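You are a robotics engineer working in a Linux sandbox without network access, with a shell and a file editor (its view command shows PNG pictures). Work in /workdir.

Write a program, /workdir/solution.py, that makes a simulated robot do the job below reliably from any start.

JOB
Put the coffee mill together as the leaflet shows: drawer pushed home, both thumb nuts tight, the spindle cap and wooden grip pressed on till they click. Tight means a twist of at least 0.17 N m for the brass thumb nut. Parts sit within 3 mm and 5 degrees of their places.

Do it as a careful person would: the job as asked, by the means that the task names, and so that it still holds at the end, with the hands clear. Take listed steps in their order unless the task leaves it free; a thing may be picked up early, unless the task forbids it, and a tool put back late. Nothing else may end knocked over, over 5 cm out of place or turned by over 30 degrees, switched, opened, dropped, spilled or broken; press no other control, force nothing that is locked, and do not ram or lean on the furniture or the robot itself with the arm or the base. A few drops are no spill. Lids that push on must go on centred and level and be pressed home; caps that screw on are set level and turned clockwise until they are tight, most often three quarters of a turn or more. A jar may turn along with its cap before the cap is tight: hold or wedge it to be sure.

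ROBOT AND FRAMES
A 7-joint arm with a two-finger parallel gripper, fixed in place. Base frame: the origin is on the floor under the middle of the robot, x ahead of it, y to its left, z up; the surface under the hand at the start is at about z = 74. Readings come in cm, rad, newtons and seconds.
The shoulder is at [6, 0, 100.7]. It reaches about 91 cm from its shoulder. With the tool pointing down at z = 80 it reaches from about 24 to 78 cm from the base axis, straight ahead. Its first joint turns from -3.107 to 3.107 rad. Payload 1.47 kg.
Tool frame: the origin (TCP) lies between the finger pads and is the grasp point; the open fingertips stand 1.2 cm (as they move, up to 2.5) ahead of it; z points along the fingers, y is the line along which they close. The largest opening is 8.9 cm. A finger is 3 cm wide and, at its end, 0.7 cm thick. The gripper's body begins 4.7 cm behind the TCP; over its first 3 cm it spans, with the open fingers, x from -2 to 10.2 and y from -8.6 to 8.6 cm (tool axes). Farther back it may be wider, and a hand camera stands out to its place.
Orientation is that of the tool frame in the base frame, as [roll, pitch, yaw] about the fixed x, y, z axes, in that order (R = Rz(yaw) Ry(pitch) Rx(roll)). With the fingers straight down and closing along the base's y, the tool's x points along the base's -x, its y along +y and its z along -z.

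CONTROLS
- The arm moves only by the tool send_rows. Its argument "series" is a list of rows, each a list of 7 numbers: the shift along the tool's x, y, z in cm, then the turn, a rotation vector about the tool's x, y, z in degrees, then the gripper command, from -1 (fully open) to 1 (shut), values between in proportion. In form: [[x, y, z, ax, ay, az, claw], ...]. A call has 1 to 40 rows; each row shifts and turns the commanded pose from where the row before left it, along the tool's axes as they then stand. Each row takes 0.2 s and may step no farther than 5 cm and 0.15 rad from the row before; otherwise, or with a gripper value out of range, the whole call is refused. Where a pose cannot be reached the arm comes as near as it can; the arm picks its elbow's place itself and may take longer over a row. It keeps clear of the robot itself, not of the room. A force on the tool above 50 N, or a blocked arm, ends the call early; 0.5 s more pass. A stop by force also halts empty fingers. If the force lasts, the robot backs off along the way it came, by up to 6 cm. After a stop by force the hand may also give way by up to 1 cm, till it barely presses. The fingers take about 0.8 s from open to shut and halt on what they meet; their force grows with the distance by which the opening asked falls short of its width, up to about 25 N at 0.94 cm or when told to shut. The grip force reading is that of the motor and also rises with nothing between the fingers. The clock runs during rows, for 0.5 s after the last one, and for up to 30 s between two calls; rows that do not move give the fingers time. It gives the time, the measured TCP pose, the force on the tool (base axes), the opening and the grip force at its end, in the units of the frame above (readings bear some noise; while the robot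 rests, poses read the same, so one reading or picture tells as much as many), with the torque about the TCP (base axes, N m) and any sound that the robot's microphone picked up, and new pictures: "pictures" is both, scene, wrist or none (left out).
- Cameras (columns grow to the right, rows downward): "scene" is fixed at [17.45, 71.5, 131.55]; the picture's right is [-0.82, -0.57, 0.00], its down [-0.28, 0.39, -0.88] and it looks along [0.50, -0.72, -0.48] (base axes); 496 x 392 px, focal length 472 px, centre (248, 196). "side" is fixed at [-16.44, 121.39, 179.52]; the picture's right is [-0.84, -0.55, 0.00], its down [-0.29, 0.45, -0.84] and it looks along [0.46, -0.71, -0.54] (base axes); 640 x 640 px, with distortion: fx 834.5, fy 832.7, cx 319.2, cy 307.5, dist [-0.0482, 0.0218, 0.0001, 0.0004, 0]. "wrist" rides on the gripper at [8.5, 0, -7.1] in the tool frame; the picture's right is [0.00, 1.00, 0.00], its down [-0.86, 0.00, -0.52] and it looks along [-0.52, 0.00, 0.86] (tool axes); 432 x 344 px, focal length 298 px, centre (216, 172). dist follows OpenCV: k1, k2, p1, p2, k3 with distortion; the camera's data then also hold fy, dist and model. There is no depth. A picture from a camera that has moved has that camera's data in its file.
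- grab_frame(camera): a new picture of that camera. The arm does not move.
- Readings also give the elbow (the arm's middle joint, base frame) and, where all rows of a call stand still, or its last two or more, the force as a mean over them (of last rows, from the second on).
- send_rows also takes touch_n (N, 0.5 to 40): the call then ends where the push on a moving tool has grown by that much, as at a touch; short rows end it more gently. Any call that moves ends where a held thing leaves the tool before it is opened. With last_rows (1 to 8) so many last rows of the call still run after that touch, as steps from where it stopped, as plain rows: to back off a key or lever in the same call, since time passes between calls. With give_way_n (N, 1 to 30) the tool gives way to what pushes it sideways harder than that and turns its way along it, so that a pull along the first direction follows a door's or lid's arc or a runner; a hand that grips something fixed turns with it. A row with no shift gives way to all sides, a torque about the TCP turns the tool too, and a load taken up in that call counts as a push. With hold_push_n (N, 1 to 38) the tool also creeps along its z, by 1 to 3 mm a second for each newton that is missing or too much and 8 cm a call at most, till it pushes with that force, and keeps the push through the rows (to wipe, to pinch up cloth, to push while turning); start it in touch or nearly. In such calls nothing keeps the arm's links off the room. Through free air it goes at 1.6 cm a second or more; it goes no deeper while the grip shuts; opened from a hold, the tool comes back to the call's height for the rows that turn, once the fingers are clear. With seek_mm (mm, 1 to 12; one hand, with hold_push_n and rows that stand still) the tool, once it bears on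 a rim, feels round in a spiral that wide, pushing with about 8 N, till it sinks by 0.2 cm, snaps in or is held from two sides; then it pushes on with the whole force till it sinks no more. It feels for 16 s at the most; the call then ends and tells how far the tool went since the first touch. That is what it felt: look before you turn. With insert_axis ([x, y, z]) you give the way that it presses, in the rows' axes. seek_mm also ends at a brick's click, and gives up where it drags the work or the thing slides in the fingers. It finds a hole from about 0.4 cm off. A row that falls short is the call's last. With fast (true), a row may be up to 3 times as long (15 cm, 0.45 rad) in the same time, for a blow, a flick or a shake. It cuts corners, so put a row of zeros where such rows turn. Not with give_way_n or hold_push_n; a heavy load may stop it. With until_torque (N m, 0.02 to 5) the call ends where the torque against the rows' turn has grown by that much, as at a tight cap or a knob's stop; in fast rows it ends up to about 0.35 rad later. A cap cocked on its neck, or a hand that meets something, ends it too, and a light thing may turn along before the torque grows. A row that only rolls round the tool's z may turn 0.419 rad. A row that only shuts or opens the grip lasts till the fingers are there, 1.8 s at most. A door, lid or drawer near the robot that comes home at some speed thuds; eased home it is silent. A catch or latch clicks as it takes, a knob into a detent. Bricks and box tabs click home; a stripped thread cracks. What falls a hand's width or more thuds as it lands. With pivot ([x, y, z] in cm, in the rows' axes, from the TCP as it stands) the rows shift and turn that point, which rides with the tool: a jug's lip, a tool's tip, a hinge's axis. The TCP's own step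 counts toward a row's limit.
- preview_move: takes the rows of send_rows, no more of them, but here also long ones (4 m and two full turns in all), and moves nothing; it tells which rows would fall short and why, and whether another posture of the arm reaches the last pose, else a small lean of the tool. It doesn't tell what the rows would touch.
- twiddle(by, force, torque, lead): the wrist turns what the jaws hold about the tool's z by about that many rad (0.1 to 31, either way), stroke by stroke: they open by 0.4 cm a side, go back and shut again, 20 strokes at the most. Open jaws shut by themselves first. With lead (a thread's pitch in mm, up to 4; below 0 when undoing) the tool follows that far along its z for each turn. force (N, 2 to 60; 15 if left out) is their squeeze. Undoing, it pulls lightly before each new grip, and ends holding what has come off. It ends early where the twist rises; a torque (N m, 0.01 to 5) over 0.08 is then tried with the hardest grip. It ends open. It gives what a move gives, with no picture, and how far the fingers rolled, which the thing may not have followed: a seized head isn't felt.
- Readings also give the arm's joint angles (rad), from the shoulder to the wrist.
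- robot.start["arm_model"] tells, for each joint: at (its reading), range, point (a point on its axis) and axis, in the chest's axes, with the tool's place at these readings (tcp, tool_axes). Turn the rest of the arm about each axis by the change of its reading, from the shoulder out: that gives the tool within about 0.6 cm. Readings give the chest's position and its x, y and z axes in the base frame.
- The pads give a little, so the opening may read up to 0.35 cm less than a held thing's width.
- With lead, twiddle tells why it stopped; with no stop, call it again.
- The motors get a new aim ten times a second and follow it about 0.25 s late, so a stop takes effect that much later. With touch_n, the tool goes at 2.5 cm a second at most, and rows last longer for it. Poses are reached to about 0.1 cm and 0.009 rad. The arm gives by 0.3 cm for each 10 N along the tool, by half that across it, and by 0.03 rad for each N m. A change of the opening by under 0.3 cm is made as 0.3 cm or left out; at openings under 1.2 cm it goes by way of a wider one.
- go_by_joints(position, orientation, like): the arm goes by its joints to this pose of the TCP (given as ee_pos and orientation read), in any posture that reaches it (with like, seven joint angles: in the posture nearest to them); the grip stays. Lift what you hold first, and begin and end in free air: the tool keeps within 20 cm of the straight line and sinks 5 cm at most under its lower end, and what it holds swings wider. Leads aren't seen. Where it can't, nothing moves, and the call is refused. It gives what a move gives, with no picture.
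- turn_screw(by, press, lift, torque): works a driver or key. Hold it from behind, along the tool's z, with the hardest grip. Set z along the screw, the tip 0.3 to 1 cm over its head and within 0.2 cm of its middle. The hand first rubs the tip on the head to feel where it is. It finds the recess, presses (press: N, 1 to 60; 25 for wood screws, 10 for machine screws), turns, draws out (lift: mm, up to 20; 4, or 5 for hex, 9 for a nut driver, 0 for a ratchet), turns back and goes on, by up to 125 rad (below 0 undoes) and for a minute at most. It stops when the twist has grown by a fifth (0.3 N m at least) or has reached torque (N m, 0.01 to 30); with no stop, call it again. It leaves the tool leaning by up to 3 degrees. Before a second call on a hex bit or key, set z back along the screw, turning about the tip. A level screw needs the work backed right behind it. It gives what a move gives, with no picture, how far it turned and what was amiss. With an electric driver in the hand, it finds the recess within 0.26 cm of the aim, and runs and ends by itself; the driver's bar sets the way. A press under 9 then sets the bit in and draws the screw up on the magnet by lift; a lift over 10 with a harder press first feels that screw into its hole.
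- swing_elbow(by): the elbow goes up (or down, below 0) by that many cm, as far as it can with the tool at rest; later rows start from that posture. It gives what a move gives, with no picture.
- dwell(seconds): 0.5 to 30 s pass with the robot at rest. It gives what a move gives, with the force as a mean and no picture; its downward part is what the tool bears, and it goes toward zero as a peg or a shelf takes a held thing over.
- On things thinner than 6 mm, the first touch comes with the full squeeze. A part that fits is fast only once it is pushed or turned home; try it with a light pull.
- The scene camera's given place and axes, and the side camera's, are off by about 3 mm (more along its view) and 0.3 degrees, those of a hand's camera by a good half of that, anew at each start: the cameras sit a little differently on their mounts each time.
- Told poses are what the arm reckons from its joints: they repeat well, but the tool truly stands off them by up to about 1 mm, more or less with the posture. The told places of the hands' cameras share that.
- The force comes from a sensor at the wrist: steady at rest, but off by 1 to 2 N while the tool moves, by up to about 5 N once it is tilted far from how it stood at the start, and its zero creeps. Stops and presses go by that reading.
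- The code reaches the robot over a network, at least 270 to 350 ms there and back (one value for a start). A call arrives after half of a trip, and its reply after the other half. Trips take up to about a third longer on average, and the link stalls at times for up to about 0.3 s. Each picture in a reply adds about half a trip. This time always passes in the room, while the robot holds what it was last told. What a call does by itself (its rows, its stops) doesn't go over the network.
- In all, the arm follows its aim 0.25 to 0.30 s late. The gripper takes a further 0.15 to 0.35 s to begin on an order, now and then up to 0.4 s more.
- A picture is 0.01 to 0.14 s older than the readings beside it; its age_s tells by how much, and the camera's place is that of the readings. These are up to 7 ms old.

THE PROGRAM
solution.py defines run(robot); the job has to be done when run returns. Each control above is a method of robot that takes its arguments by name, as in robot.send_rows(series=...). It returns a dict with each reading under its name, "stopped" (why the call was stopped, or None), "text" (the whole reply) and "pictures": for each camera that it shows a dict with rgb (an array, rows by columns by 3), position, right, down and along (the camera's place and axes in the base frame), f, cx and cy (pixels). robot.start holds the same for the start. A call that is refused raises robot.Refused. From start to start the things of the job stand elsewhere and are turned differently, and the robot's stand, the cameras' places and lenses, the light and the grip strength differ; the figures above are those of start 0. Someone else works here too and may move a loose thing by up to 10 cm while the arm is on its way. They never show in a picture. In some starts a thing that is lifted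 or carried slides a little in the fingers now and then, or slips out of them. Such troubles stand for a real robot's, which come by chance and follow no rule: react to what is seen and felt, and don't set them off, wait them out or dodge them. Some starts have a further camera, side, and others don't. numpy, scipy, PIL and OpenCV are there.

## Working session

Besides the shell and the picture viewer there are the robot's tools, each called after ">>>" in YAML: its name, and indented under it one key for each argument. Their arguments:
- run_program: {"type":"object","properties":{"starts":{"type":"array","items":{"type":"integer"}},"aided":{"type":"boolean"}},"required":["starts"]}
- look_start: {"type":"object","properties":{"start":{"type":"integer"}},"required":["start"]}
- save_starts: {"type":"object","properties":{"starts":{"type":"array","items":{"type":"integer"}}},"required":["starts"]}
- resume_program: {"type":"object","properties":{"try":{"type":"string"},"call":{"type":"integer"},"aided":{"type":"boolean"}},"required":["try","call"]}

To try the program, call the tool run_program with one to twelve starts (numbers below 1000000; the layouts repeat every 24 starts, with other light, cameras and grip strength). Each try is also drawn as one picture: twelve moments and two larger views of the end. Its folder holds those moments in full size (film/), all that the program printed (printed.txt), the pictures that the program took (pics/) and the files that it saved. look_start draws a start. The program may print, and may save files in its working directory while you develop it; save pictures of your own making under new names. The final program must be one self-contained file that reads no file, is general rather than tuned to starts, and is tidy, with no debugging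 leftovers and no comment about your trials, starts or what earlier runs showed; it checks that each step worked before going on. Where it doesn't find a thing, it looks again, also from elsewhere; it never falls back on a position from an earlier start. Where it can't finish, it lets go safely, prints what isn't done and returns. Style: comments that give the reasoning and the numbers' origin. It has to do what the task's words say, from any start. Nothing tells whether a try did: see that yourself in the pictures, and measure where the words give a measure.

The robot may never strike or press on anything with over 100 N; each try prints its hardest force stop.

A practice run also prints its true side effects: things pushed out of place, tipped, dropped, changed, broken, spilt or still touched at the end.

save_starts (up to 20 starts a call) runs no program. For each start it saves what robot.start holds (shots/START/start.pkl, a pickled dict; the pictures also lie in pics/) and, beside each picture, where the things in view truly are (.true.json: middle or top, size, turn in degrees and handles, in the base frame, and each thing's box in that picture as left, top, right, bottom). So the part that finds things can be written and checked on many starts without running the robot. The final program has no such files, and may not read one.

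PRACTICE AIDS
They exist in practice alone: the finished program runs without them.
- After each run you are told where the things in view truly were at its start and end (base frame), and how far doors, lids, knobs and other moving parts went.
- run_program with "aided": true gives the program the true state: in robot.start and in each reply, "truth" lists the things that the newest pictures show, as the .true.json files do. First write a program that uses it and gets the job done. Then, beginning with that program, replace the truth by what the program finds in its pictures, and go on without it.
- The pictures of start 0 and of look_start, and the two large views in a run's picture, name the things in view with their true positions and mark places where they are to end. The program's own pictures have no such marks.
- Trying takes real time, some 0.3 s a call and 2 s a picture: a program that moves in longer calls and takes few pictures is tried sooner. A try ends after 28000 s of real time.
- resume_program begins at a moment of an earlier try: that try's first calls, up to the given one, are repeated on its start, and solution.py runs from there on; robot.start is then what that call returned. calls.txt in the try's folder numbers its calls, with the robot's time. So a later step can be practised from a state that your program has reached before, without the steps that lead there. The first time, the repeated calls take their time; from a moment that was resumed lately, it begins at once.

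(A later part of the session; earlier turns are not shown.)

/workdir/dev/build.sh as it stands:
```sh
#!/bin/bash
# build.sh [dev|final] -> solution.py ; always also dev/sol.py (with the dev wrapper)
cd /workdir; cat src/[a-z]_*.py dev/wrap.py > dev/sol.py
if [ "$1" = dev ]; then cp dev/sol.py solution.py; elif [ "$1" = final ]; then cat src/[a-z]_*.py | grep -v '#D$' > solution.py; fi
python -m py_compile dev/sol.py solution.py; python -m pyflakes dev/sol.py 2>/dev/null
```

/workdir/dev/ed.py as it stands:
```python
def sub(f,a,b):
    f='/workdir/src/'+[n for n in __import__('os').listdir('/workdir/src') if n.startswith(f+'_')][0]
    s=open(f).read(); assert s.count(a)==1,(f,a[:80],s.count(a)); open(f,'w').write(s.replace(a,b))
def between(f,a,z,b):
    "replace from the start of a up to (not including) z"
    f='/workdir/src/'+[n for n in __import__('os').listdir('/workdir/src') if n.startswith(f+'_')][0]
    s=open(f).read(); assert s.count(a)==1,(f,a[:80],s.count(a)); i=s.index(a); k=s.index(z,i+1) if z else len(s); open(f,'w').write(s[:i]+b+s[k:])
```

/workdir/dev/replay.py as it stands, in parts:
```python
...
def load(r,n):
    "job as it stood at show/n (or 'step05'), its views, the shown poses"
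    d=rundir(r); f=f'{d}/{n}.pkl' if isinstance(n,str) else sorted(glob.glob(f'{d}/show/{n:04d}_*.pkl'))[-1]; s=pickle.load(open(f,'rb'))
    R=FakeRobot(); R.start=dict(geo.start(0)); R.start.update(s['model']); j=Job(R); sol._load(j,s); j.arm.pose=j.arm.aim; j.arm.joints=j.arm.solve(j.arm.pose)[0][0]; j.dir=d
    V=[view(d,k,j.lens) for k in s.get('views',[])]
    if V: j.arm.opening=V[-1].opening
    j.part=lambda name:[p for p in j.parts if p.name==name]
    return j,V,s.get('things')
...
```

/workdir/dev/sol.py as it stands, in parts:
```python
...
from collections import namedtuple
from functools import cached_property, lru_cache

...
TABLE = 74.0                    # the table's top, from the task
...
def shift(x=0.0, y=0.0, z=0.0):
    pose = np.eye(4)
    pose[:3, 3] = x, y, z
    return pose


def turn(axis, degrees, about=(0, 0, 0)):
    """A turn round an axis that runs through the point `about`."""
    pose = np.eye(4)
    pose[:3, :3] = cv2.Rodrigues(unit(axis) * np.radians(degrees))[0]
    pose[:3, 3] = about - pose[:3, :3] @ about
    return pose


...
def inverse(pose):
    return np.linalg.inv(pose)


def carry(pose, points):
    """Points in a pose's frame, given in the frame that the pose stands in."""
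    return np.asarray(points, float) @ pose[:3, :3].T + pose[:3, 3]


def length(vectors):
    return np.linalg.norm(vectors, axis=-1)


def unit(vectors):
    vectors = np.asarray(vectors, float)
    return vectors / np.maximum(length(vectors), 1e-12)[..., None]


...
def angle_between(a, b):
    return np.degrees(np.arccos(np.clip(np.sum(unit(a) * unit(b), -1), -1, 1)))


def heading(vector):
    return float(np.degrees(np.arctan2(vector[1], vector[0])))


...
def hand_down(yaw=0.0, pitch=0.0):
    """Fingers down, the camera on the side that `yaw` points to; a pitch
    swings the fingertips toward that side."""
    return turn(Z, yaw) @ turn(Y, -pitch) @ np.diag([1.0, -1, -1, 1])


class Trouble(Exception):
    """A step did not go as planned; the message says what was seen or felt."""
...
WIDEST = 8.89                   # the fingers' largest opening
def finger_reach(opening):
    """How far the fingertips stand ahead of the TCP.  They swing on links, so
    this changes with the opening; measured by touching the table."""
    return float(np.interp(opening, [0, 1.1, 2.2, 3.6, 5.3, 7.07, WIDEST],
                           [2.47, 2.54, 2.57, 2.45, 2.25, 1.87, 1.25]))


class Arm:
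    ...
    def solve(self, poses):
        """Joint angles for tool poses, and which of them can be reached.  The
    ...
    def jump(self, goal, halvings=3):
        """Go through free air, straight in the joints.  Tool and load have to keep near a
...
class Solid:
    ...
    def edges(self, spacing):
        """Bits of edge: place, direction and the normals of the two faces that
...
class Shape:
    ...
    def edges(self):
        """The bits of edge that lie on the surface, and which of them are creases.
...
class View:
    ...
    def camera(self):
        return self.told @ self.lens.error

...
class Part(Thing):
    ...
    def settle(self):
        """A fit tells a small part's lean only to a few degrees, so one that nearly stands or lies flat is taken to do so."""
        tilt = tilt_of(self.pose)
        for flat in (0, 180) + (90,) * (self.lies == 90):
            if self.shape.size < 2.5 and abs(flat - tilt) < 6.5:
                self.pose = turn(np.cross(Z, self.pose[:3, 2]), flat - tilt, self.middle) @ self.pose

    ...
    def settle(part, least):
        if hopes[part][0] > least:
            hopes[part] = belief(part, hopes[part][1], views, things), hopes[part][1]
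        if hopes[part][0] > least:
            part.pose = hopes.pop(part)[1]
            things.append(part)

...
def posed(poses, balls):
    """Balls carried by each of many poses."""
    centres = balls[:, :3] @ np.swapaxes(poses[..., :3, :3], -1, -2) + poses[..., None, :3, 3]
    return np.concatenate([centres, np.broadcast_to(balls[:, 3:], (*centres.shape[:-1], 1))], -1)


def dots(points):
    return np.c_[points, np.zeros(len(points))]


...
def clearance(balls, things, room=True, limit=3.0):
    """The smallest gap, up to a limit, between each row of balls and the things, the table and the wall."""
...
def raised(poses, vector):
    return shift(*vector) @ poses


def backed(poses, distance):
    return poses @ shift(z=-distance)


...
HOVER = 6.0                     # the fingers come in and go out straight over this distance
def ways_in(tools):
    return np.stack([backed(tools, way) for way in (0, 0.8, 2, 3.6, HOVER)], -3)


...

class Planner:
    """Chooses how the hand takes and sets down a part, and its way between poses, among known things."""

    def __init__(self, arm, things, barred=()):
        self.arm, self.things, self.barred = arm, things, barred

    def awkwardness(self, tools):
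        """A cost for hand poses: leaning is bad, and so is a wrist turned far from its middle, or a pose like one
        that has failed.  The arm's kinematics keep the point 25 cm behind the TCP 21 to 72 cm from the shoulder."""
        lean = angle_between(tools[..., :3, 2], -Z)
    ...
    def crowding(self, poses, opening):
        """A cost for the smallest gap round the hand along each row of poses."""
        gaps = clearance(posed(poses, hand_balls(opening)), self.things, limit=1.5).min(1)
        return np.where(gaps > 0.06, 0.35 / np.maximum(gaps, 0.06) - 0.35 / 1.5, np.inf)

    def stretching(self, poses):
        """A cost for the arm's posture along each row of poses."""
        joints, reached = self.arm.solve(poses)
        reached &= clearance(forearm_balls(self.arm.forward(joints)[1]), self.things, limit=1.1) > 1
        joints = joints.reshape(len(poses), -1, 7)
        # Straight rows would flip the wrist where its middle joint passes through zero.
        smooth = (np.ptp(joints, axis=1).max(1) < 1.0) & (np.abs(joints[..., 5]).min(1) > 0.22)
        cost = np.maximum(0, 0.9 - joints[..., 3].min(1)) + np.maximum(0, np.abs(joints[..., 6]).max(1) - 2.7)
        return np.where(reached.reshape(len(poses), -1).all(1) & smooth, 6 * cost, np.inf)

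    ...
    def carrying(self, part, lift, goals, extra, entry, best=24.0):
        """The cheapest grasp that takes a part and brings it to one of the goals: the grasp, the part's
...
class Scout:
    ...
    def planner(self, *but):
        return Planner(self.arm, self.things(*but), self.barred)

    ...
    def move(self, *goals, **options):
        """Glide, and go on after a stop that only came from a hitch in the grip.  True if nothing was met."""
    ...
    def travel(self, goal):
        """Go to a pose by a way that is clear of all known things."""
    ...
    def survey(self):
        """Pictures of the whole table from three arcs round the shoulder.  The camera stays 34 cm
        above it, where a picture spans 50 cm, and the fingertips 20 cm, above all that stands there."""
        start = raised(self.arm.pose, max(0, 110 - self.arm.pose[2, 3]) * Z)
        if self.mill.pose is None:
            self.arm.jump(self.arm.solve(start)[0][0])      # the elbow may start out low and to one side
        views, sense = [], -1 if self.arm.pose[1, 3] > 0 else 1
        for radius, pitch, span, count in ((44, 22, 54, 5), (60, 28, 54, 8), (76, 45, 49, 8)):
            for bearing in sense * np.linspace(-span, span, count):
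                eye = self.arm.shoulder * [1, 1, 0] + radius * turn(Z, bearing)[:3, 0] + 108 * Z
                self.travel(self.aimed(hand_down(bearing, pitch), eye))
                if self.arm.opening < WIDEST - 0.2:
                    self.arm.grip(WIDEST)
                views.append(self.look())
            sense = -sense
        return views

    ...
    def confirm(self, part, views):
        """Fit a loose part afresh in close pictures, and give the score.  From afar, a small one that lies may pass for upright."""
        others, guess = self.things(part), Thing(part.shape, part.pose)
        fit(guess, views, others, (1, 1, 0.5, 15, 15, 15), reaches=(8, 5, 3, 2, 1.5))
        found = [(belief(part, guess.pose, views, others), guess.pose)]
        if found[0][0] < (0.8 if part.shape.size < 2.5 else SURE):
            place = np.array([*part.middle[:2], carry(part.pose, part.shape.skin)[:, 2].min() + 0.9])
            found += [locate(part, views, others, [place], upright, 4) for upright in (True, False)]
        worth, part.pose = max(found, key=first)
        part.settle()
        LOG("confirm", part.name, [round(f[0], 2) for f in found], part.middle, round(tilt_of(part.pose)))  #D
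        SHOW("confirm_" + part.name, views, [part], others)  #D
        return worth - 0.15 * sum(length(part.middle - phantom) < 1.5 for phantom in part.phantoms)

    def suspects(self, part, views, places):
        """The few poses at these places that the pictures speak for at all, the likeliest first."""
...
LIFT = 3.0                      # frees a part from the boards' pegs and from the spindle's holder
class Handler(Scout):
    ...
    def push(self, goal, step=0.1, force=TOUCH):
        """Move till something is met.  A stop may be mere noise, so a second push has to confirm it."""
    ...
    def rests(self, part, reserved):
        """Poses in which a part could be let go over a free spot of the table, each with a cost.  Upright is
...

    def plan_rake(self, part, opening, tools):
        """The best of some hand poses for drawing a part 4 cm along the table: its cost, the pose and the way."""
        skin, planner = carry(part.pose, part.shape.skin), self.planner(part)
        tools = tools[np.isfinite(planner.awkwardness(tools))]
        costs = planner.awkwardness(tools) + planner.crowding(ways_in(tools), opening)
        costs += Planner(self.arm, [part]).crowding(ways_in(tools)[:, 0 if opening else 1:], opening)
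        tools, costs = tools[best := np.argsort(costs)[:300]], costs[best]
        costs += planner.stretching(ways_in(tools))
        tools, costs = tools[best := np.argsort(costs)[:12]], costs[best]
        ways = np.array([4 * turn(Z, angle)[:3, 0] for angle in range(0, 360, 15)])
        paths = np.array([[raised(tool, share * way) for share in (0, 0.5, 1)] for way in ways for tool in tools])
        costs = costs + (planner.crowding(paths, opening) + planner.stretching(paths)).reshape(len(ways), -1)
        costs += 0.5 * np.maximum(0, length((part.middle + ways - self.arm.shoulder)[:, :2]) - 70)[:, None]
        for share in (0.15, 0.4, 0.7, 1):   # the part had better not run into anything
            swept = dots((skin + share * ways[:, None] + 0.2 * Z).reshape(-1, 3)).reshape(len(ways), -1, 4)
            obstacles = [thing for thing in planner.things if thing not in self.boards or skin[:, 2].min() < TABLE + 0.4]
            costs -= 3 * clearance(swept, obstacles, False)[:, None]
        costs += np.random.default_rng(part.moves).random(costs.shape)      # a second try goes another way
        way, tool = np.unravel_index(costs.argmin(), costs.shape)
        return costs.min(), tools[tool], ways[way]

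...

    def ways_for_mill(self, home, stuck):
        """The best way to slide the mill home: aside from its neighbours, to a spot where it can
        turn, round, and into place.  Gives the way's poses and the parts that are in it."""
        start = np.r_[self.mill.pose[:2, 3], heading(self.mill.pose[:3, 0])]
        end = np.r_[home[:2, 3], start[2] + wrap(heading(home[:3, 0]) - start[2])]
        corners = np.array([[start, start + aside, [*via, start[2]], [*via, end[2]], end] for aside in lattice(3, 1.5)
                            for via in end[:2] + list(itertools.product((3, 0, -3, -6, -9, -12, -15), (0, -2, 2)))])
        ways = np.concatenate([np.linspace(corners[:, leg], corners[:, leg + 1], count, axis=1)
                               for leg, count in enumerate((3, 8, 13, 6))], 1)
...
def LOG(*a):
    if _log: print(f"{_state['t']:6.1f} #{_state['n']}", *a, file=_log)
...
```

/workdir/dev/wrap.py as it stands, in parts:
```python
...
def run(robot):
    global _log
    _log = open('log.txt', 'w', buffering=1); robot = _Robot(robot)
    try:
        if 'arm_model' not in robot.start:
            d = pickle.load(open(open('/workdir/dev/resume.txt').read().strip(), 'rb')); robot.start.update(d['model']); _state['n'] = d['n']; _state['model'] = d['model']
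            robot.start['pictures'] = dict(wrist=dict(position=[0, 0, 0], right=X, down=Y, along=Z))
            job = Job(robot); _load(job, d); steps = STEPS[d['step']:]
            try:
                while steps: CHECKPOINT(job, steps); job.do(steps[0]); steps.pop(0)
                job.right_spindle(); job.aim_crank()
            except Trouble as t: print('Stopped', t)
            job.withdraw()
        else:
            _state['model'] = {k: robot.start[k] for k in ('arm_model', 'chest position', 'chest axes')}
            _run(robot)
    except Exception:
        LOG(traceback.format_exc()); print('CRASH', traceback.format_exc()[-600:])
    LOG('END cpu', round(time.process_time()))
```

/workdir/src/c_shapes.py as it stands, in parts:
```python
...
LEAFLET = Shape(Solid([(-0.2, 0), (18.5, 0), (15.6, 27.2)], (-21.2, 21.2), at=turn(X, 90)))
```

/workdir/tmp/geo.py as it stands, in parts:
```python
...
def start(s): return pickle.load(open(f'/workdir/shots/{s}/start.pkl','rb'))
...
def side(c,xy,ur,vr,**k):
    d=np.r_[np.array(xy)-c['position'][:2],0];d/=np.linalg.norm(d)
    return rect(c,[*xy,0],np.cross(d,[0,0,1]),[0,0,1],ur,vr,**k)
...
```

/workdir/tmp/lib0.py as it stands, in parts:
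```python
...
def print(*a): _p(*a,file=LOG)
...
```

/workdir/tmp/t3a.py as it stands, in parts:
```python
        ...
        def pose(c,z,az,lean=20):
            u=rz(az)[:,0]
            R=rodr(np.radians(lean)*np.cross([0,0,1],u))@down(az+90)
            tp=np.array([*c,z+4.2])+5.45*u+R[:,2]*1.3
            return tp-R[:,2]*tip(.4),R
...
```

View /workdir/tmp/a.png

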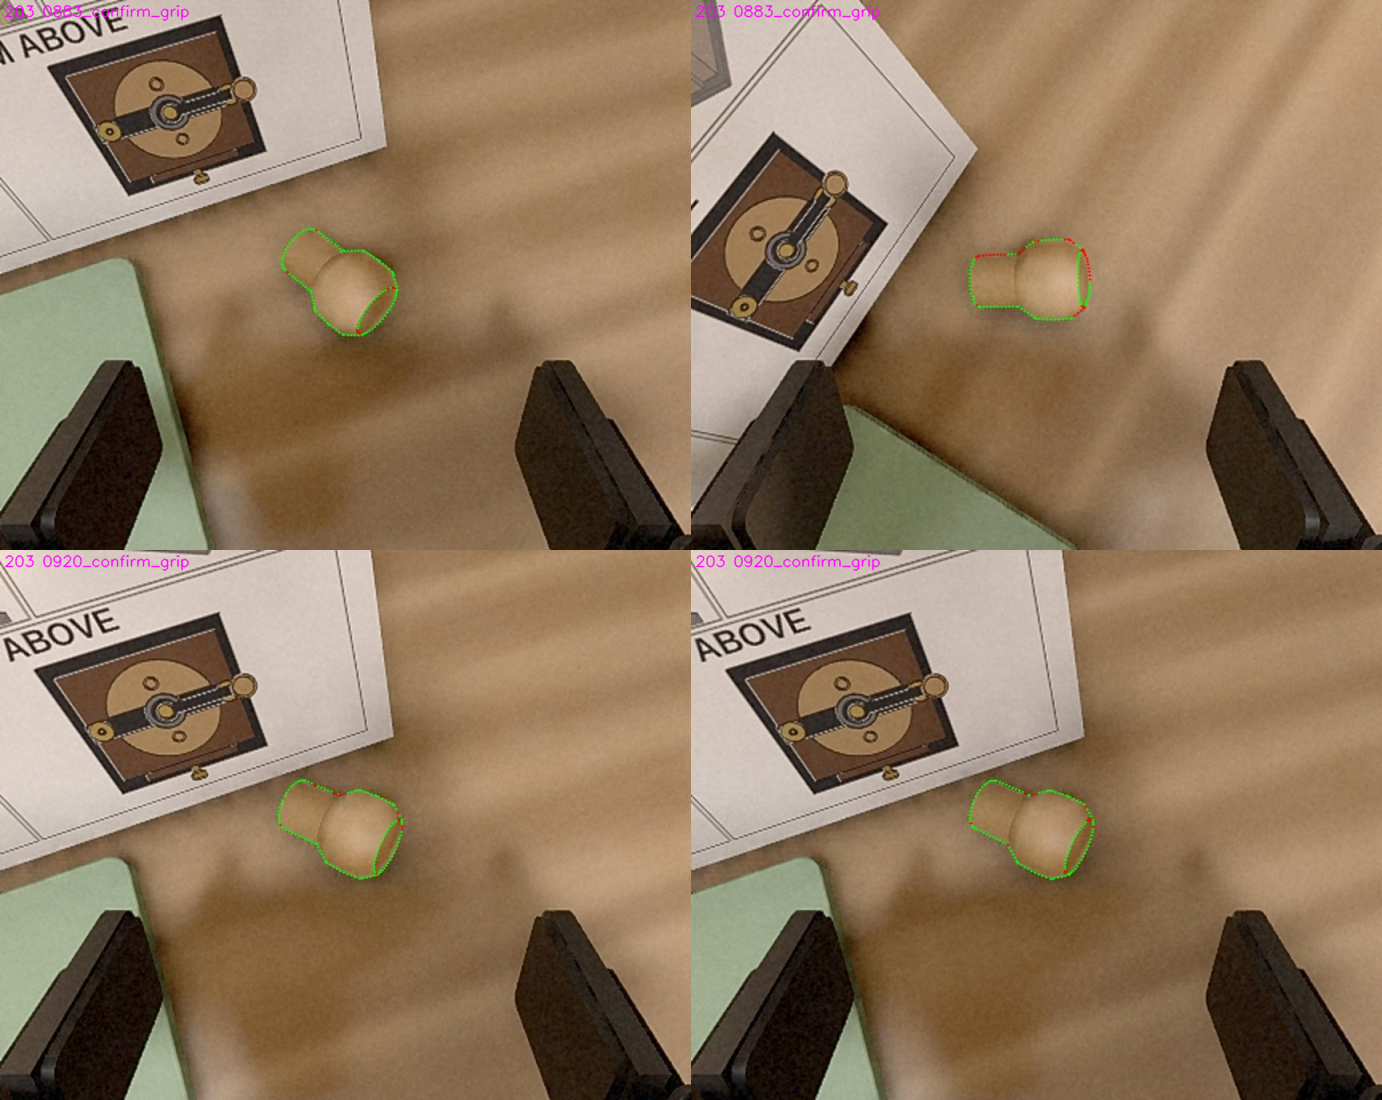

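```bash
cd /workdir; export OMP_NUM_THREADS=1 OPENBLAS_NUM_THREADS=1; grep -n "^GRIP" -A3 src/c_shapes.py; cat > tmp/t9.py <<'E'
import sys,time; sys.path.insert(0,'/workdir/dev')
from replay import *
class Stop(Exception): pass
j,V,T=load('040_start203',883); g=j.part('grip')[0]; arm=j.arm
print('leaflet',j.others[0].pose[:3,3],LEAFLET.bounds, 'lim',arm.limits)
# max radial reach of fingertips at z=76 per lean
for lean in (40,50,60,70,80):
    rs=np.arange(80,100,0.5); tools=np.array([shift(*(arm.shoulder*[1,1,0]+r*turn(Z,-38)[:3,0]+76*Z))@hand_down(-38,lean)@shift(z=-2.3) for r in rs])
    jo,ok=arm.solve(tools); pl=j.planner(g); aw=np.isfinite(pl.awkwardness(tools)); st=np.isfinite(pl.stretching(ways_in(tools))); cr=np.isfinite(pl.crowding(ways_in(tools),4))
    print(lean,[rs[m].max() if m.any() else None for m in (ok,aw,st,cr)], jo[ok][-1] if ok.any() else None)
for run,n in (('040_start203',883),('040_start227',931),('040_start227',971),('040_start203',920)):
    j,V,T=load(run,n); g=j.part('grip')[0]; p0=g.pose; low=carry(p0,g.shape.skin)[:,2].min(); print(run,n,g.middle,p0[:3,2],low)
    for up in (0,0.2,0.4):
        g.pose=shift(z=up)@p0; pl=j.planner(g); t=time.time(); plan=pl.carrying(g,LIFT*Z,*j.rests(g,[]),LIFT*Z,90)
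        print('  ',up,round(pl.cost,1),plan and (plan[0].width,angle_between((plan[1]@plan[0].tool)[:3,2],-Z)),round(time.time()-t,1))
E
python tmp/t9.py; python - <<'E'
import pickle,glob,numpy as np
np.set_printoptions(precision=2,suppress=True,linewidth=200)
for f in sorted(glob.glob('/workdir/shots/*/start.pkl'),key=lambda f:int(f.split('/')[-2])):
    s=pickle.load(open(f,'rb')); print(f.split('/')[-2],np.array(s['ee_pos']),np.array(s['orientation']),np.array(s['joint angles']),np.array(s['elbow']))
E
```

```text
228:GRIP = lathe((0.36, 0), (0.95, 0), (0.95, 1.55), (1.38, 2.2), (1.42, 2.8), (1.38, 3.4), (1.0, 3.9), (0.6, 4.0),
229-             (0, 4.0), (0, 2.4), (0.36, 2.4))
230-
231-# The parts are laid out on two green boards; the left one has pegs, pedestals
leaflet [ 80.16 -35.99  74.  ] [[ -0.2 -21.2  -0. ]
 [ 18.5  21.2  27.2]] lim [[-3.05  3.05]
 [-2.02  2.06]
 [-3.05  3.05]
 [-0.05  3.16]
 [-3.05  3.05]
 [-1.66  3.11]
 [-3.05  3.05]]
40 [87.0, 89.0, 87.0, 92.5] [-0.66  1.41  0.    0.63  0.    0.41 -0.  ]
50 [88.5, 92.5, 80.5, 92.5] [-0.66  1.46  0.    0.66  0.    0.15 -0.  ]
60 [89.0, 94.5, 87.0, 92.5] [-0.66  1.54  0.    0.66 -0.   -0.1   0.  ]
70 [88.0, 95.5, None, None] [-0.66  1.59  0.    0.7  -0.   -0.37  0.  ]
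80 [86.0, 96.0, None, None] [-0.66  1.69  0.    0.67 -0.   -0.61  0.  ]
040_start203 883 [ 75.23 -53.31  75.01] [-0.85 -0.45  0.27] 73.58086675628476
   0 90 None 8.4
   0.2 90 None 9.6
   0.4 90 None 9.8
040_start227 931 [ 75.18 -53.34  75.14] [-0.85 -0.45  0.28] 73.72059903564929
   0 90 None 9.2
   0.2 90 None 10.3
   0.4 90 None 12.3
040_start227 971 [ 75.82 -53.91  75.12] [-0.22 -0.94  0.27] 73.69688907143214
   0 90 None 7.9
   0.2 90 None 9.4
   0.4 90 None 9.5
040_start203 920 [ 77.1  -53.92  75.14] [-0.72 -0.64  0.26] 73.73346859395522
   0 90 None 7.2
   0.2 90 None 9.5
   0.4 90 None 10.4
peak MB 132
0 [ 38.95   5.59 107.71] [ 3.14  0.   -3.14] [ 1.43 -0.87 -0.79  2.14 -0.58  1.67 -2.36] [  6.81 -20.31 122.5 ]
1 [ 41.25  24.3  108.38] [3.14 0.   3.14] [ 0.71 -0.17 -0.09  1.89 -0.02  1.42 -2.52] [  6.41  -0.3  130.51]
2 [ 43.51  13.92 105.79] [-3.14  0.    3.14] [ 1.56 -0.54 -0.94  2.04 -0.44  1.46 -2.39] [ 10.19 -12.49 127.41]
3 [ 44.08 -30.25 104.57] [-3.14  0.   -3.14] [-0.62  0.02 -0.05  1.79  0.    1.33  2.47] [ 10.59  -3.6  129.92]
4 [ 38.35  -8.43 112.44] [-3.14  0.    3.14] [-1.62 -0.87  0.77  1.98  0.58  1.82  2.24] [ 10.68  19.71 122.48]
5 [ 39.36 -24.37 108.78] [-3.14 -0.   -3.14] [-0.69 -0.22  0.06  1.93  0.01  1.44  2.5 ] [  5.2   1.1 130.4]
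6 [ 35.32  34.05 109.92] [3.14 0.   3.14] [ 0.84 -0.09  0.02  1.77  0.    1.47 -2.29] [  7.6   1.9 130.4]
7 [ 36.99  -3.93 109.55] [-3.14  0.   -3.14] [ 1.22 -0.99 -0.74  2.12 -0.62  1.81 -2.55] [  1.8  -22.21 120.11]
8 [ 35.39  24.67 111.3 ] [-3.14  0.    3.14] [ 0.77 -0.31 -0.06  1.94 -0.02  1.51 -2.43] [  3.39  -2.9  130.21]
9 [ 35.16 -24.16 112.93] [ 3.14  0.   -3.14] [-0.63 -0.31 -0.05  1.89 -0.02  1.56  2.46] [  2.62   2.19 130.19]
10 [ 33.64  38.65 102.99] [-3.14 -0.    3.14] [ 0.93 -0.01  0.02  1.87  0.    1.28 -2.19] [  8.91   4.   130.11]
11 [ 36.02  13.71 103.48] [ 3.14  0.   -3.14] [ 1.07 -0.59 -0.49  2.31 -0.27  1.38 -2.44] [  2.09 -12.19 127.59]
12 [ 44.27   4.38 107.18] [ 3.14  0.   -3.14] [ 1.45 -0.71 -0.94  2.02 -0.56  1.58 -2.51] [  8.19 -17.1  124.92]
13 [ 45.24 -22.43 104.93] [-3.14  0.    3.14] [-0.56 -0.09  0.04  1.91  0.    1.33  2.62] [  8.2   -1.11 130.39]
14 [ 44.57  23.77 104.55] [ 3.14  0.   -3.14] [ 0.55 -0.09  0.    1.92  0.    1.32 -2.59] [  8.19   1.4  130.39]
15 [ 39.88  21.05 106.23] [ 3.14 -0.   -3.14] [ 0.97 -0.29 -0.35  2.05 -0.1   1.37 -2.5 ] [  5.4   -4.09 130.19]
16 [ 37.75  10.61 110.55] [ 3.14  0.   -3.14] [ 1.19 -0.62 -0.59  2.08 -0.33  1.59 -2.46] [  3.71 -13.7  127.1 ]
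17 [ 33.48  27.79 112.41] [3.14 0.   3.14] [ 0.73 -0.28  0.05  1.88  0.01  1.54 -2.36] [  3.59  -1.8  130.29]
18 [ 44.02 -28.66 110.43] [-3.14  0.    3.14] [-0.64  0.   -0.01  1.65  0.    1.49  2.5 ] [ 10.2   -3.2  129.99]
19 [ 38.87  25.18 111.13] [ 3.14  0.   -3.14] [ 0.71 -0.21 -0.04  1.85 -0.01  1.5  -2.48] [  5.4   -0.79 130.5 ]
20 [ 46.58 -14.23 103.35] [ 3.14  0.   -3.14] [-0.9  -0.19  0.51  2.03  0.1   1.28  2.72] [  7.31   2.51 130.29]
21 [ 37.86  25.72 112.07] [-3.14  0.   -3.14] [ 0.71 -0.22 -0.03  1.83 -0.01  1.53 -2.46] [  5.19  -0.9  130.41]
22 [ 38.83  -2.27 108.9 ] [-3.14  0.    3.14] [-1.55 -1.04  0.8   2.09  0.7   1.84  2.29] [  9.18  23.6  118.58]
23 [ 36.72  38.76 109.05] [-3.14  0.    3.14] [ 0.89  0.06  0.02  1.62 -0.    1.46 -2.24] [ 10.4   5.5 129.6]
24 [ 47.23  24.8  110.8 ] [-3.14  0.   -3.14] [ 0.46  0.02  0.09  1.61 -0.    1.51 -2.6 ] [ 10.99   2.98 129.89]
25 [ 41.59  30.21 103.33] [-3.14  0.   -3.14] [ 0.7  -0.04  0.    1.9   0.    1.29 -2.44] [  9.12   2.58 130.21]
26 [ 44.36 -29.74 103.05] [-3.14  0.   -3.14] [-0.61  0.02 -0.05  1.83  0.    1.28  2.48] [ 10.61  -3.62 129.92]
27 [ 42.94  -7.25 108.63] [-3.14  0.    3.14] [-1.63 -0.82  0.93  1.99  0.63  1.69  2.33] [ 11.41  19.   122.91]
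48 [ 31.19  41.94 106.06] [ 3.14  0.   -3.14] [ 1.02  0.03  0.01  1.73  0.    1.38 -2.11] [  9.2    5.28 129.8 ]
49 [ 38.12   8.99 108.14] [-3.14  0.    3.14] [ 1.18 -0.66 -0.63  2.15 -0.37  1.55 -2.48] [  3.31 -14.7  126.41]
50 [ 39.48 -26.51 109.83] [-3.14  0.    3.14] [-0.63 -0.17 -0.04  1.85 -0.01  1.46  2.48] [  5.99  -0.29 130.51]
51 [ 41.9  -29.33 104.1 ] [-3.14  0.   -3.14] [-0.7  -0.05  0.01  1.89  0.    1.31  2.46] [  8.91  -2.31 130.19]
210 [ 34.9  -8.  112.3] [ 3.14  0.   -3.14] [-1.74 -1.05  0.7   2.05  0.64  1.94  2.06] [ 13.09  22.59 118.7 ]
```

```bash
cd /workdir; export OMP_NUM_THREADS=1 OPENBLAS_NUM_THREADS=1; cat > tmp/e4.py <<'E'
import sys; sys.path.insert(0,'/workdir/dev')
from ed import *
between('i','    def plan_rake(','    def ways_for_mill','''    def plan_rake(self, part, opening, tools, costs):
        """The best of some hand poses for drawing a part 4 cm along the table: its cost, the pose and the way."""
        skin, planner = carry(part.pose, part.shape.skin), self.planner(part)
        costs = costs + planner.awkwardness(tools) + planner.crowding(ways_in(tools), opening)
        costs += Planner(self.arm, [part]).crowding(ways_in(tools)[:, 0 if opening else 1:], opening)
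        tools, costs = tools[best := np.argsort(costs)[:600]], costs[best]
        costs += planner.stretching(ways_in(tools))
        tools, costs = tools[best := np.argsort(costs)[:12]], costs[best]
        inward = 4 * unit((self.arm.shoulder - part.middle) * [1, 1, 0])
        ways = np.array([carry(turn(Z, angle), inward) for angle in range(0, 360, 15)])
        paths = np.array([[raised(tool, share * way) for share in (0, 0.5, 1)] for way in ways for tool in tools])
        costs = costs + (planner.crowding(paths, opening) + planner.stretching(paths)).reshape(len(ways), -1)
        costs += 0.5 * np.maximum(0, length((part.middle + ways - self.arm.shoulder)[:, :2]) - 70)[:, None]
        obstacles = [thing for thing in planner.things if thing not in self.boards or skin[:, 2].min() < TABLE + 0.4]
        for share in (0.15, 0.4, 0.7, 1):   # the part had better not run into anything
            swept = dots((skin + share * ways[:, None] + 0.2 * Z).reshape(-1, 3)).reshape(len(ways), -1, 4)
            costs -= 3 * clearance(swept, obstacles, False, 1.5)[:, None]
        costs += np.random.default_rng(part.moves).random(costs.shape)      # a second try goes another way
        way, tool = np.unravel_index(costs.argmin(), costs.shape)
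        return costs.min(), opening, tools[tool], ways[way]

    def rake(self, part):
        """No proper grasp gets at a part, so it is drawn to where there is more room: nipped
        anyhow or, if the fingers can't get round it, with their shut tips set on its top."""
        skin, outward = carry(part.pose, part.shape.skin), heading(part.middle - self.arm.shoulder)
        top = skin[skin[:, 2] > skin[:, 2].max() - 0.15].mean(0)
        attitudes = np.array([hand_down(outward + yaw, lean) for lean in range(0, 70, 10) for yaw in range(0, 360, 10)])
        tips = np.concatenate([shift(*point) @ attitudes @ shift(x, 0, depth)
                               for point in (part.middle, [*top[:2], (top[2] + skin[:, 2].min()) / 2])
                               for x in np.linspace(-1, 1, 7) for depth in (0.3, 0.6, 0.9, 1.2)])
        tips = tips[tips[:, 2, 3] - 1.5 * np.abs(tips[:, 2, 0]) > TABLE + 0.1]
        holds = nip_depths(tips, skin[::len(skin) // 300 + 1])
        nips, risks = backed(tips, finger_reach(3))[holds > 0.25], 20 * np.maximum(0, 0.9 - holds[holds > 0.25])
        plans = [self.plan_rake(part, opening, nips, risks) for opening in (3.8, 5.5, WIDEST) if len(nips)]
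        plans.append(self.plan_rake(part, 0, backed(shift(*top) @ attitudes[:108], finger_reach(0)), 20))
        cost, opening, tool, way = min(plans, key=first)
        LOG("rake", part.name, [round(plan[0], 1) for plan in plans], opening, tool[:3, 3], round(angle_between(tool[:3, 2], -Z)), way, nip_depths(backed(tool, -2.5)[None], skin), self.arm.solve(tool)[0])  #D
        if np.isinf(cost):
            raise Trouble(f"the fingers can't get at the {part.name}")
        part.moves += 1
        self.arm.grip(opening)
        self.travel(backed(tool, HOVER))
        if opening:
            self.push(tool, 0.3)
            self.arm.grip(0)
            LOG("nipped", self.arm.opening, self.arm.force, self.arm.joints)  #D
            self.push(raised(self.arm.aim, way), 0.3, 8)
            LOG("drawn", self.arm.opening, self.arm.force, self.arm.joints)  #D
        elif not self.push(backed(tool, -0.5), 0.2):
            self.move(raised(self.arm.aim, way), step=0.2, hold_push_n=4)
        self.arm.grip(opening)
        self.move(backed(self.arm.aim, HOVER))
        part.pose = raised(part.pose, way if opening else way / 2)

''')
sub('f','''class Planner:
''','''def nip_depths(tips, skin):
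    """For poses of the fingertips' middle: how far inside the edges of both pads they
    would touch a part.  One that is touched at an edge gets squeezed out."""
    x, y, z, _ = np.moveaxis(posed(inverse(tips), dots(skin)), -1, 0)
    inside = np.minimum(1.5 - np.abs(x), -z)
    sides = [np.where(inside > 0, side * y, -9) for side in (1, -1)]
    return np.min([np.where(side > side.max(1, keepdims=True) - 0.08, inside, 0).max(1) for side in sides], 0)


class Planner:
''')
sub('f','''        # Straight rows would flip the wrist where its middle joint passes through zero.
        smooth = (np.ptp(joints, axis=1).max(1) < 1.0) & (np.abs(joints[..., 5]).min(1) > 0.22)''','''        # Straight rows would flip the wrist where its middle joint passes through zero, except in the arm's own plane.
        smooth = (np.abs(joints[..., 5]).min(1) > 0.22) | (np.abs(joints[..., 4]).max(1) < 0.25)
        smooth &= np.ptp(joints, axis=1).max(1) < 1.0''')
sub('h','''        worth, part.pose = max(found, key=first)
        part.settle()
''','''        worth, part.pose = max(found, key=first)
        part.settle()
        # Far out, all pictures are from one side and tell the distance badly; but no part lies under the table's top.
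        sight = views[0].camera[:3, 3] - part.middle
        sunk = TABLE - 0.1 - carry(part.pose, part.shape.skin)[:, 2].min()
        part.pose = raised(part.pose, max(0, sunk) * sight / sight[2])
''')
sub('h','''        if self.mill.pose is None:
            self.arm.jump(self.arm.solve(start)[0][0])      # the elbow may start out low and to one side
''','''        if self.mill.pose is None:      # the elbow may start out low and to one side
            with suppress(Trouble):
                self.arm.jump(self.arm.solve(start)[0][0])
''')
sub('a','''from functools''','''from contextlib import suppress
from functools''')
E
python tmp/e4.py; bash dev/build.sh; cat > tmp/t8.py <<'E'
import sys,time; sys.path.insert(0,'/workdir/dev')
from replay import *
class Stop(Exception): pass
def grip(o): raise Stop
for run,n,name in (('039_start206',426,'spindle'),('037_start179',944,'grip'),('040_start203',883,'grip'),('040_start227',931,'grip'),('040_start227',971,'grip'),('040_start203',920,'grip')):
    j,V,T=load(run,n); g=j.part(name)[0]; j.arm.grip=grip; j.confirm(g,V); print(run,n,len(g.shape.skin),g.middle,g.pose[:3,2],carry(g.pose,g.shape.skin)[:,2].min())
    t=time.time()
    try: j.rake(g)
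    except Stop: pass
    except Trouble as e: print(e)
    print(round(time.time()-t,1))
E
python tmp/t8.py
```

```text
   0.0 #0 confirm spindle [0.6, 0.2, 0.6] [ 73.21 -28.46  74.96] 94
039_start206 426 38 [ 73.21 -28.46  74.96] [-0.99 -0.1  -0.08] 74.1590793333496
   0.0 #0 rake spindle [4.7, 0.2, -10.1, 6.2] 8.89 [ 77.06 -28.34  77.02] 30 [-2.41  3.19  0.  ] [0.85] [[-0.47  1.12  0.    0.99  0.6   0.79 -1.32]]
4.6
   0.0 #0 confirm grip [0.59, 0.0, 0.55] [ 75.06 -53.2   75.34] 74
037_start179 944 276 [ 75.06 -53.2   75.34] [-0.85 -0.45  0.28] 73.9
   0.0 #0 rake grip [10.7, 0.2, -1.4, inf] 8.89 [ 74.57 -52.82  76.85] 60 [-3.69  1.54  0.  ] [0.92] [[-0.66  1.5   0.    0.73  0.   -0.14 -0.  ]]
5.6
   0.0 #0 confirm grip [0.66, 0.0, 0.65] [ 75.16 -53.29  75.33] 74
040_start203 883 276 [ 75.16 -53.29  75.33] [-0.85 -0.45  0.27] 73.9
   0.0 #0 rake grip [9.8, 0.5, -0.3, inf] 8.89 [ 74.66 -52.91  76.85] 60 [-3.96  0.53  0.  ] [0.91] [[-0.66  1.51  0.    0.71 -0.01 -0.13  0.01]]
6.3
   0.0 #0 confirm grip [0.66, 0.0, 0.66] [ 75.14 -53.33  75.32] 74
040_start227 931 276 [ 75.14 -53.33  75.32] [-0.85 -0.45  0.28] 73.9
   0.0 #0 rake grip [inf, 1.9, 1.3, inf] 8.89 [ 74.67 -52.97  77.12] 50 [-3.17  2.44  0.  ] [0.73] [[-0.66  1.47  0.    0.65 -0.    0.15  0.  ]]
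6.3
   0.0 #0 confirm grip [0.65, 0.0, 0.66] [ 75.77 -53.89  75.32] 74
040_start227 971 276 [ 75.77 -53.89  75.32] [-0.22 -0.94  0.27] 73.9
   0.0 #0 rake grip [inf, 3.5, 2.7, inf] 8.89 [ 74.73 -53.09  76.85] 60 [-3.96  0.53  0.  ] [0.79] [[-0.66  1.53  0.    0.68  0.   -0.11 -0.  ]]
5.6
   0.0 #0 confirm grip [0.76, 0.0, 0.75] [ 77.06 -53.9   75.28] 75
040_start203 920 276 [ 77.06 -53.9   75.28] [-0.72 -0.64  0.26] 73.9
   0.0 #0 rake grip [inf, inf, inf, inf] 3.8 [ 76.27 -53.3   77.48] 0 [-3.19  2.42  0.  ] [0.41] [[-0.65  1.19  0.    0.78  0.    1.02 -0.  ]]
the fingers can't get at the grip
5.8
peak MB 339
```

```bash
cd /workdir; export OMP_NUM_THREADS=1 OPENBLAS_NUM_THREADS=1; cat > tmp/e5.py <<'E'
import sys; sys.path.insert(0,'/workdir/dev')
from ed import *
sub('i','''        holds = nip_depths(tips, skin[::len(skin) // 300 + 1])
''','''        surface = carry(part.pose, part.shape.edges[0][:, 0])
        holds = nip_depths(tips, surface[np.random.default_rng(0).permutation(len(surface))[:400]])
''')
sub('i','nip_depths(backed(tool, -2.5)[None], skin), self.arm.solve','nip_depths(backed(tool, -2.5)[None], surface), self.arm.solve')
E
python tmp/e5.py; bash dev/build.sh dev; python tmp/t8.py | grep rake; ls runs/040_start227/step18.pkl; echo /workdir/runs/040_start227/step18.pkl > dev/resume.txt; grep -n "===== grip" runs/040_start227/log.txt runs/040_start203/log.txt
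```

```text
   0.0 #0 rake spindle [-4.9, -6.8, -13.5, 6.2] 8.89 [ 77.88 -27.91  77.39] 20 [-2.41  3.19  0.  ] [0.82] [[-0.41  1.14  0.    0.94  0.25  0.78 -0.68]]
   0.0 #0 rake grip [inf, 1.5, 1.4, inf] 8.89 [ 74.43 -52.71  76.88] 50 [-3.17  2.44  0.  ] [0.79] [[-0.66  1.44  0.    0.71 -0.    0.12  0.  ]]
   0.0 #0 rake grip [8.3, 1.6, -1.0, inf] 8.89 [ 73.68 -52.65  76.91] 50 [-3.17  2.44  0.  ] [0.85] [[-0.65  1.43  0.    0.64 -0.88  0.36  1.08]]
   0.0 #0 rake grip [7.1, 1.3, -0.6, inf] 8.89 [ 73.53 -52.59  76.67] 60 [-3.69  1.54  0.  ] [0.9] [[-0.66  1.41  0.    0.69 -1.49  0.3   1.67]]
   0.0 #0 rake grip [inf, 6.2, 5.4, inf] 8.89 [ 74.73 -53.09  76.85] 60 [-3.96  0.53  0.  ] [0.83] [[-0.66  1.53  0.    0.68  0.   -0.11 -0.  ]]
   0.0 #0 rake grip [inf, inf, inf, inf] 3.8 [ 74.98 -54.44  77.37] 60 [-3.19  2.42  0.  ] [0.11] [[-0.73  1.48  0.    0.56  1.27  0.51 -1.57]]
runs/040_start227/step18.pkl
runs/040_start227/log.txt:959:1764.8 #918 ===== grip cpu 104
runs/040_start203/log.txt:914:1599.5 #870 ===== grip cpu 77
```

>>> resume_program:
  try: "040_start227"
  call: 918
  aided: true

```text
start 227: the program ran to its end; ended at 1830 s after 49 calls; force stops 0; side effects: none; picture: runs/042_start227/film.png
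truly, at the start (base frame, cm): coffee mill middle [72.9, -3.9, 81.9], turned 5.0 degrees; ring burr middle [75.7, 9.2, 76.1], turned 96.0 degrees; mill spindle middle [69.5, 10.5, 81.4], turned -90.0 degrees; coil spring middle [62.8, 38.7, 75.0], turned -161.0 degrees; spring collar middle [63.0, 14.5, 75.8], turned -90.0 degrees; bean hopper middle [78.3, 27.8, 76.9], turned 89.0 degrees; brass pillar middle [76.3, 16.9, 77.1], turned 161.0 degrees; hopper lid middle [75.1, -26.2, 75.9], turned -90.0 degrees; brass pillar middle [71.5, 15.5, 77.1], turned 82.0 degrees; hopper lid middle [65.6, -26.0, 75.9], turned -74.0 degrees; iron bridge middle [51.0, 21.0, 76.0], turned -90.0 degrees; bearing bush middle [47.2, 32.2, 75.0], turned -68.0 degrees; setting wheel middle [56.5, 13.0, 75.8], turned -90.0 degrees; fibre washer middle [52.0, -24.0, 75.7], turned -90.0 degrees; crank handle middle [58.5, -26.0, 76.4], turned -90.0 degrees; mill drawer middle [63.2, -38.7, 77.2], turned -89.0 degrees
truly, at the end (base frame, cm): coffee mill middle [56.0, -5.5, 81.9], turned -83.0 degrees; ring burr middle [56.1, -5.5, 83.1], turned 32.0 degrees; mill spindle middle [56.1, -5.5, 86.7], turned -151.0 degrees; coil spring middle [56.0, -5.4, 85.4], turned 52.0 degrees; spring collar middle [56.0, -5.5, 86.8], turned -143.0 degrees; bean hopper middle [56.1, -5.6, 85.5], turned 3.0 degrees; brass pillar middle [57.0, -12.3, 85.3], turned -110.0 degrees; hopper lid middle [52.9, -6.0, 88.4], turned 96.0 degrees; brass pillar middle [55.3, 1.2, 85.3], turned 54.0 degrees; hopper lid middle [59.4, -5.3, 88.4], turned -84.0 degrees; iron bridge middle [56.1, -5.5, 88.1], turned 96.0 degrees; bearing bush middle [56.1, -5.5, 88.5], turned -160.0 degrees; setting wheel middle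 [56.1, -5.5, 89.7], turned -125.0 degrees; fibre washer middle [56.1, -5.5, 90.3], turned -79.0 degrees; crank handle middle [56.0, -9.7, 91.9], turned -91.0 degrees; mill drawer middle [53.8, -5.7, 77.6], turned -83.0 degrees
Stopped: the mill is not in sight.  Not done: drawer, burr, spindle, spring, collar, pillar, pillar, hopper, bridge, bush, nut, nut, lid, lid, wheel, washer, crank, cap, grip
```

```bash
cd /workdir; ls -d runs/04*; ls runs/042_start227 | head; head -5 runs/042_start227/log.txt; tail -3 runs/042_start227/calls.txt; head -3 runs/042_start227/calls.txt; ls runs/041* | head -20
```

```text
runs/040_start196
runs/040_start199
runs/040_start203
runs/040_start206
runs/040_start209
runs/040_start210
runs/040_start211
runs/040_start213
runs/040_start215
runs/040_start227
runs/040_start230
runs/040_start237
runs/042_start227
calls.txt
film
film.png
log.txt
pics
printed.txt
solution.py
views
1766.8 #1 route [ 28.72 -31.29  98.33] 1
1771.2 #4 route [ 40.45 -17.56  98.33] 1
1773.3 #6 route [44.67 -0.01 98.33] 1
1775.7 #8 route [40.46 17.55 98.33] 1
1778.1 #10 route [28.73 31.28 98.33] 1
965 1826.6 s go_by_joints
966 1828.5 s go_by_joints
967 1829.6 s send_rows
1 1.7 s go_by_joints
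2 3.4 s go_by_joints
3 6.2 s go_by_joints
ls: cannot access 'runs/041*': No such file or directory
```

```bash
cd /workdir; export OMP_NUM_THREADS=1 OPENBLAS_NUM_THREADS=1; sed -i "s/if 'arm_model' not in robot.start:/if robot.start['t'] > 5:/" dev/wrap.py; bash dev/build.sh dev
```

```text
(no output)
```

>>> resume_program:
  try: "040_start227"
  call: 918
  aided: true

```text
start 227: the program ran to its end; ended at 2215 s after 205 calls; force stops 0; side effects: none; picture: runs/043_start227/film.png
truly, at the start (base frame, cm): coffee mill middle [72.9, -3.9, 81.9], turned 5.0 degrees; ring burr middle [75.7, 9.2, 76.1], turned 96.0 degrees; mill spindle middle [69.5, 10.5, 81.4], turned -90.0 degrees; coil spring middle [62.8, 38.7, 75.0], turned -161.0 degrees; spring collar middle [63.0, 14.5, 75.8], turned -90.0 degrees; bean hopper middle [78.3, 27.8, 76.9], turned 89.0 degrees; brass pillar middle [76.3, 16.9, 77.1], turned 161.0 degrees; hopper lid middle [75.1, -26.2, 75.9], turned -90.0 degrees; brass pillar middle [71.5, 15.5, 77.1], turned 82.0 degrees; hopper lid middle [65.6, -26.0, 75.9], turned -74.0 degrees; iron bridge middle [51.0, 21.0, 76.0], turned -90.0 degrees; bearing bush middle [47.2, 32.2, 75.0], turned -68.0 degrees; setting wheel middle [56.5, 13.0, 75.8], turned -90.0 degrees; fibre washer middle [52.0, -24.0, 75.7], turned -90.0 degrees; crank handle middle [58.5, -26.0, 76.4], turned -90.0 degrees; mill drawer middle [63.2, -38.7, 77.2], turned -89.0 degrees
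truly, at the end (base frame, cm): coffee mill middle [56.0, -5.5, 81.9], turned -83.0 degrees; bean hopper middle [56.1, -5.6, 85.5], turned 3.0 degrees; brass pillar middle [57.0, -12.3, 85.3], turned -110.0 degrees; hopper lid middle [52.9, -6.0, 88.4], turned 96.0 degrees; brass pillar middle [55.3, 1.2, 85.3], turned 54.0 degrees; hopper lid middle [59.4, -5.3, 88.4], turned -84.0 degrees; iron bridge middle [56.1, -5.5, 88.1], turned 96.0 degrees; setting wheel middle [56.1, -5.4, 89.7], turned -126.0 degrees; fibre washer middle [56.1, -5.4, 90.3], turned -80.0 degrees; crank handle middle [56.6, -9.6, 91.9], turned -84.0 degrees; mill drawer middle [53.8, -5.7, 77.6], turned -83.0 degrees; brass thumb nut middle [56.9, -12.2, 89.2], turned -132.0 degrees; brass thumb nut middle [55.4, 1.3, 89.2], turned 116.0 degrees; spindle cap middle [56.1, -5.5, 93.1], turned -75.0 degrees; wooden grip middle [57.1, -14.1, 93.4], turned -105.0 degrees
Trying again: the grip slipped out of the fingers
```

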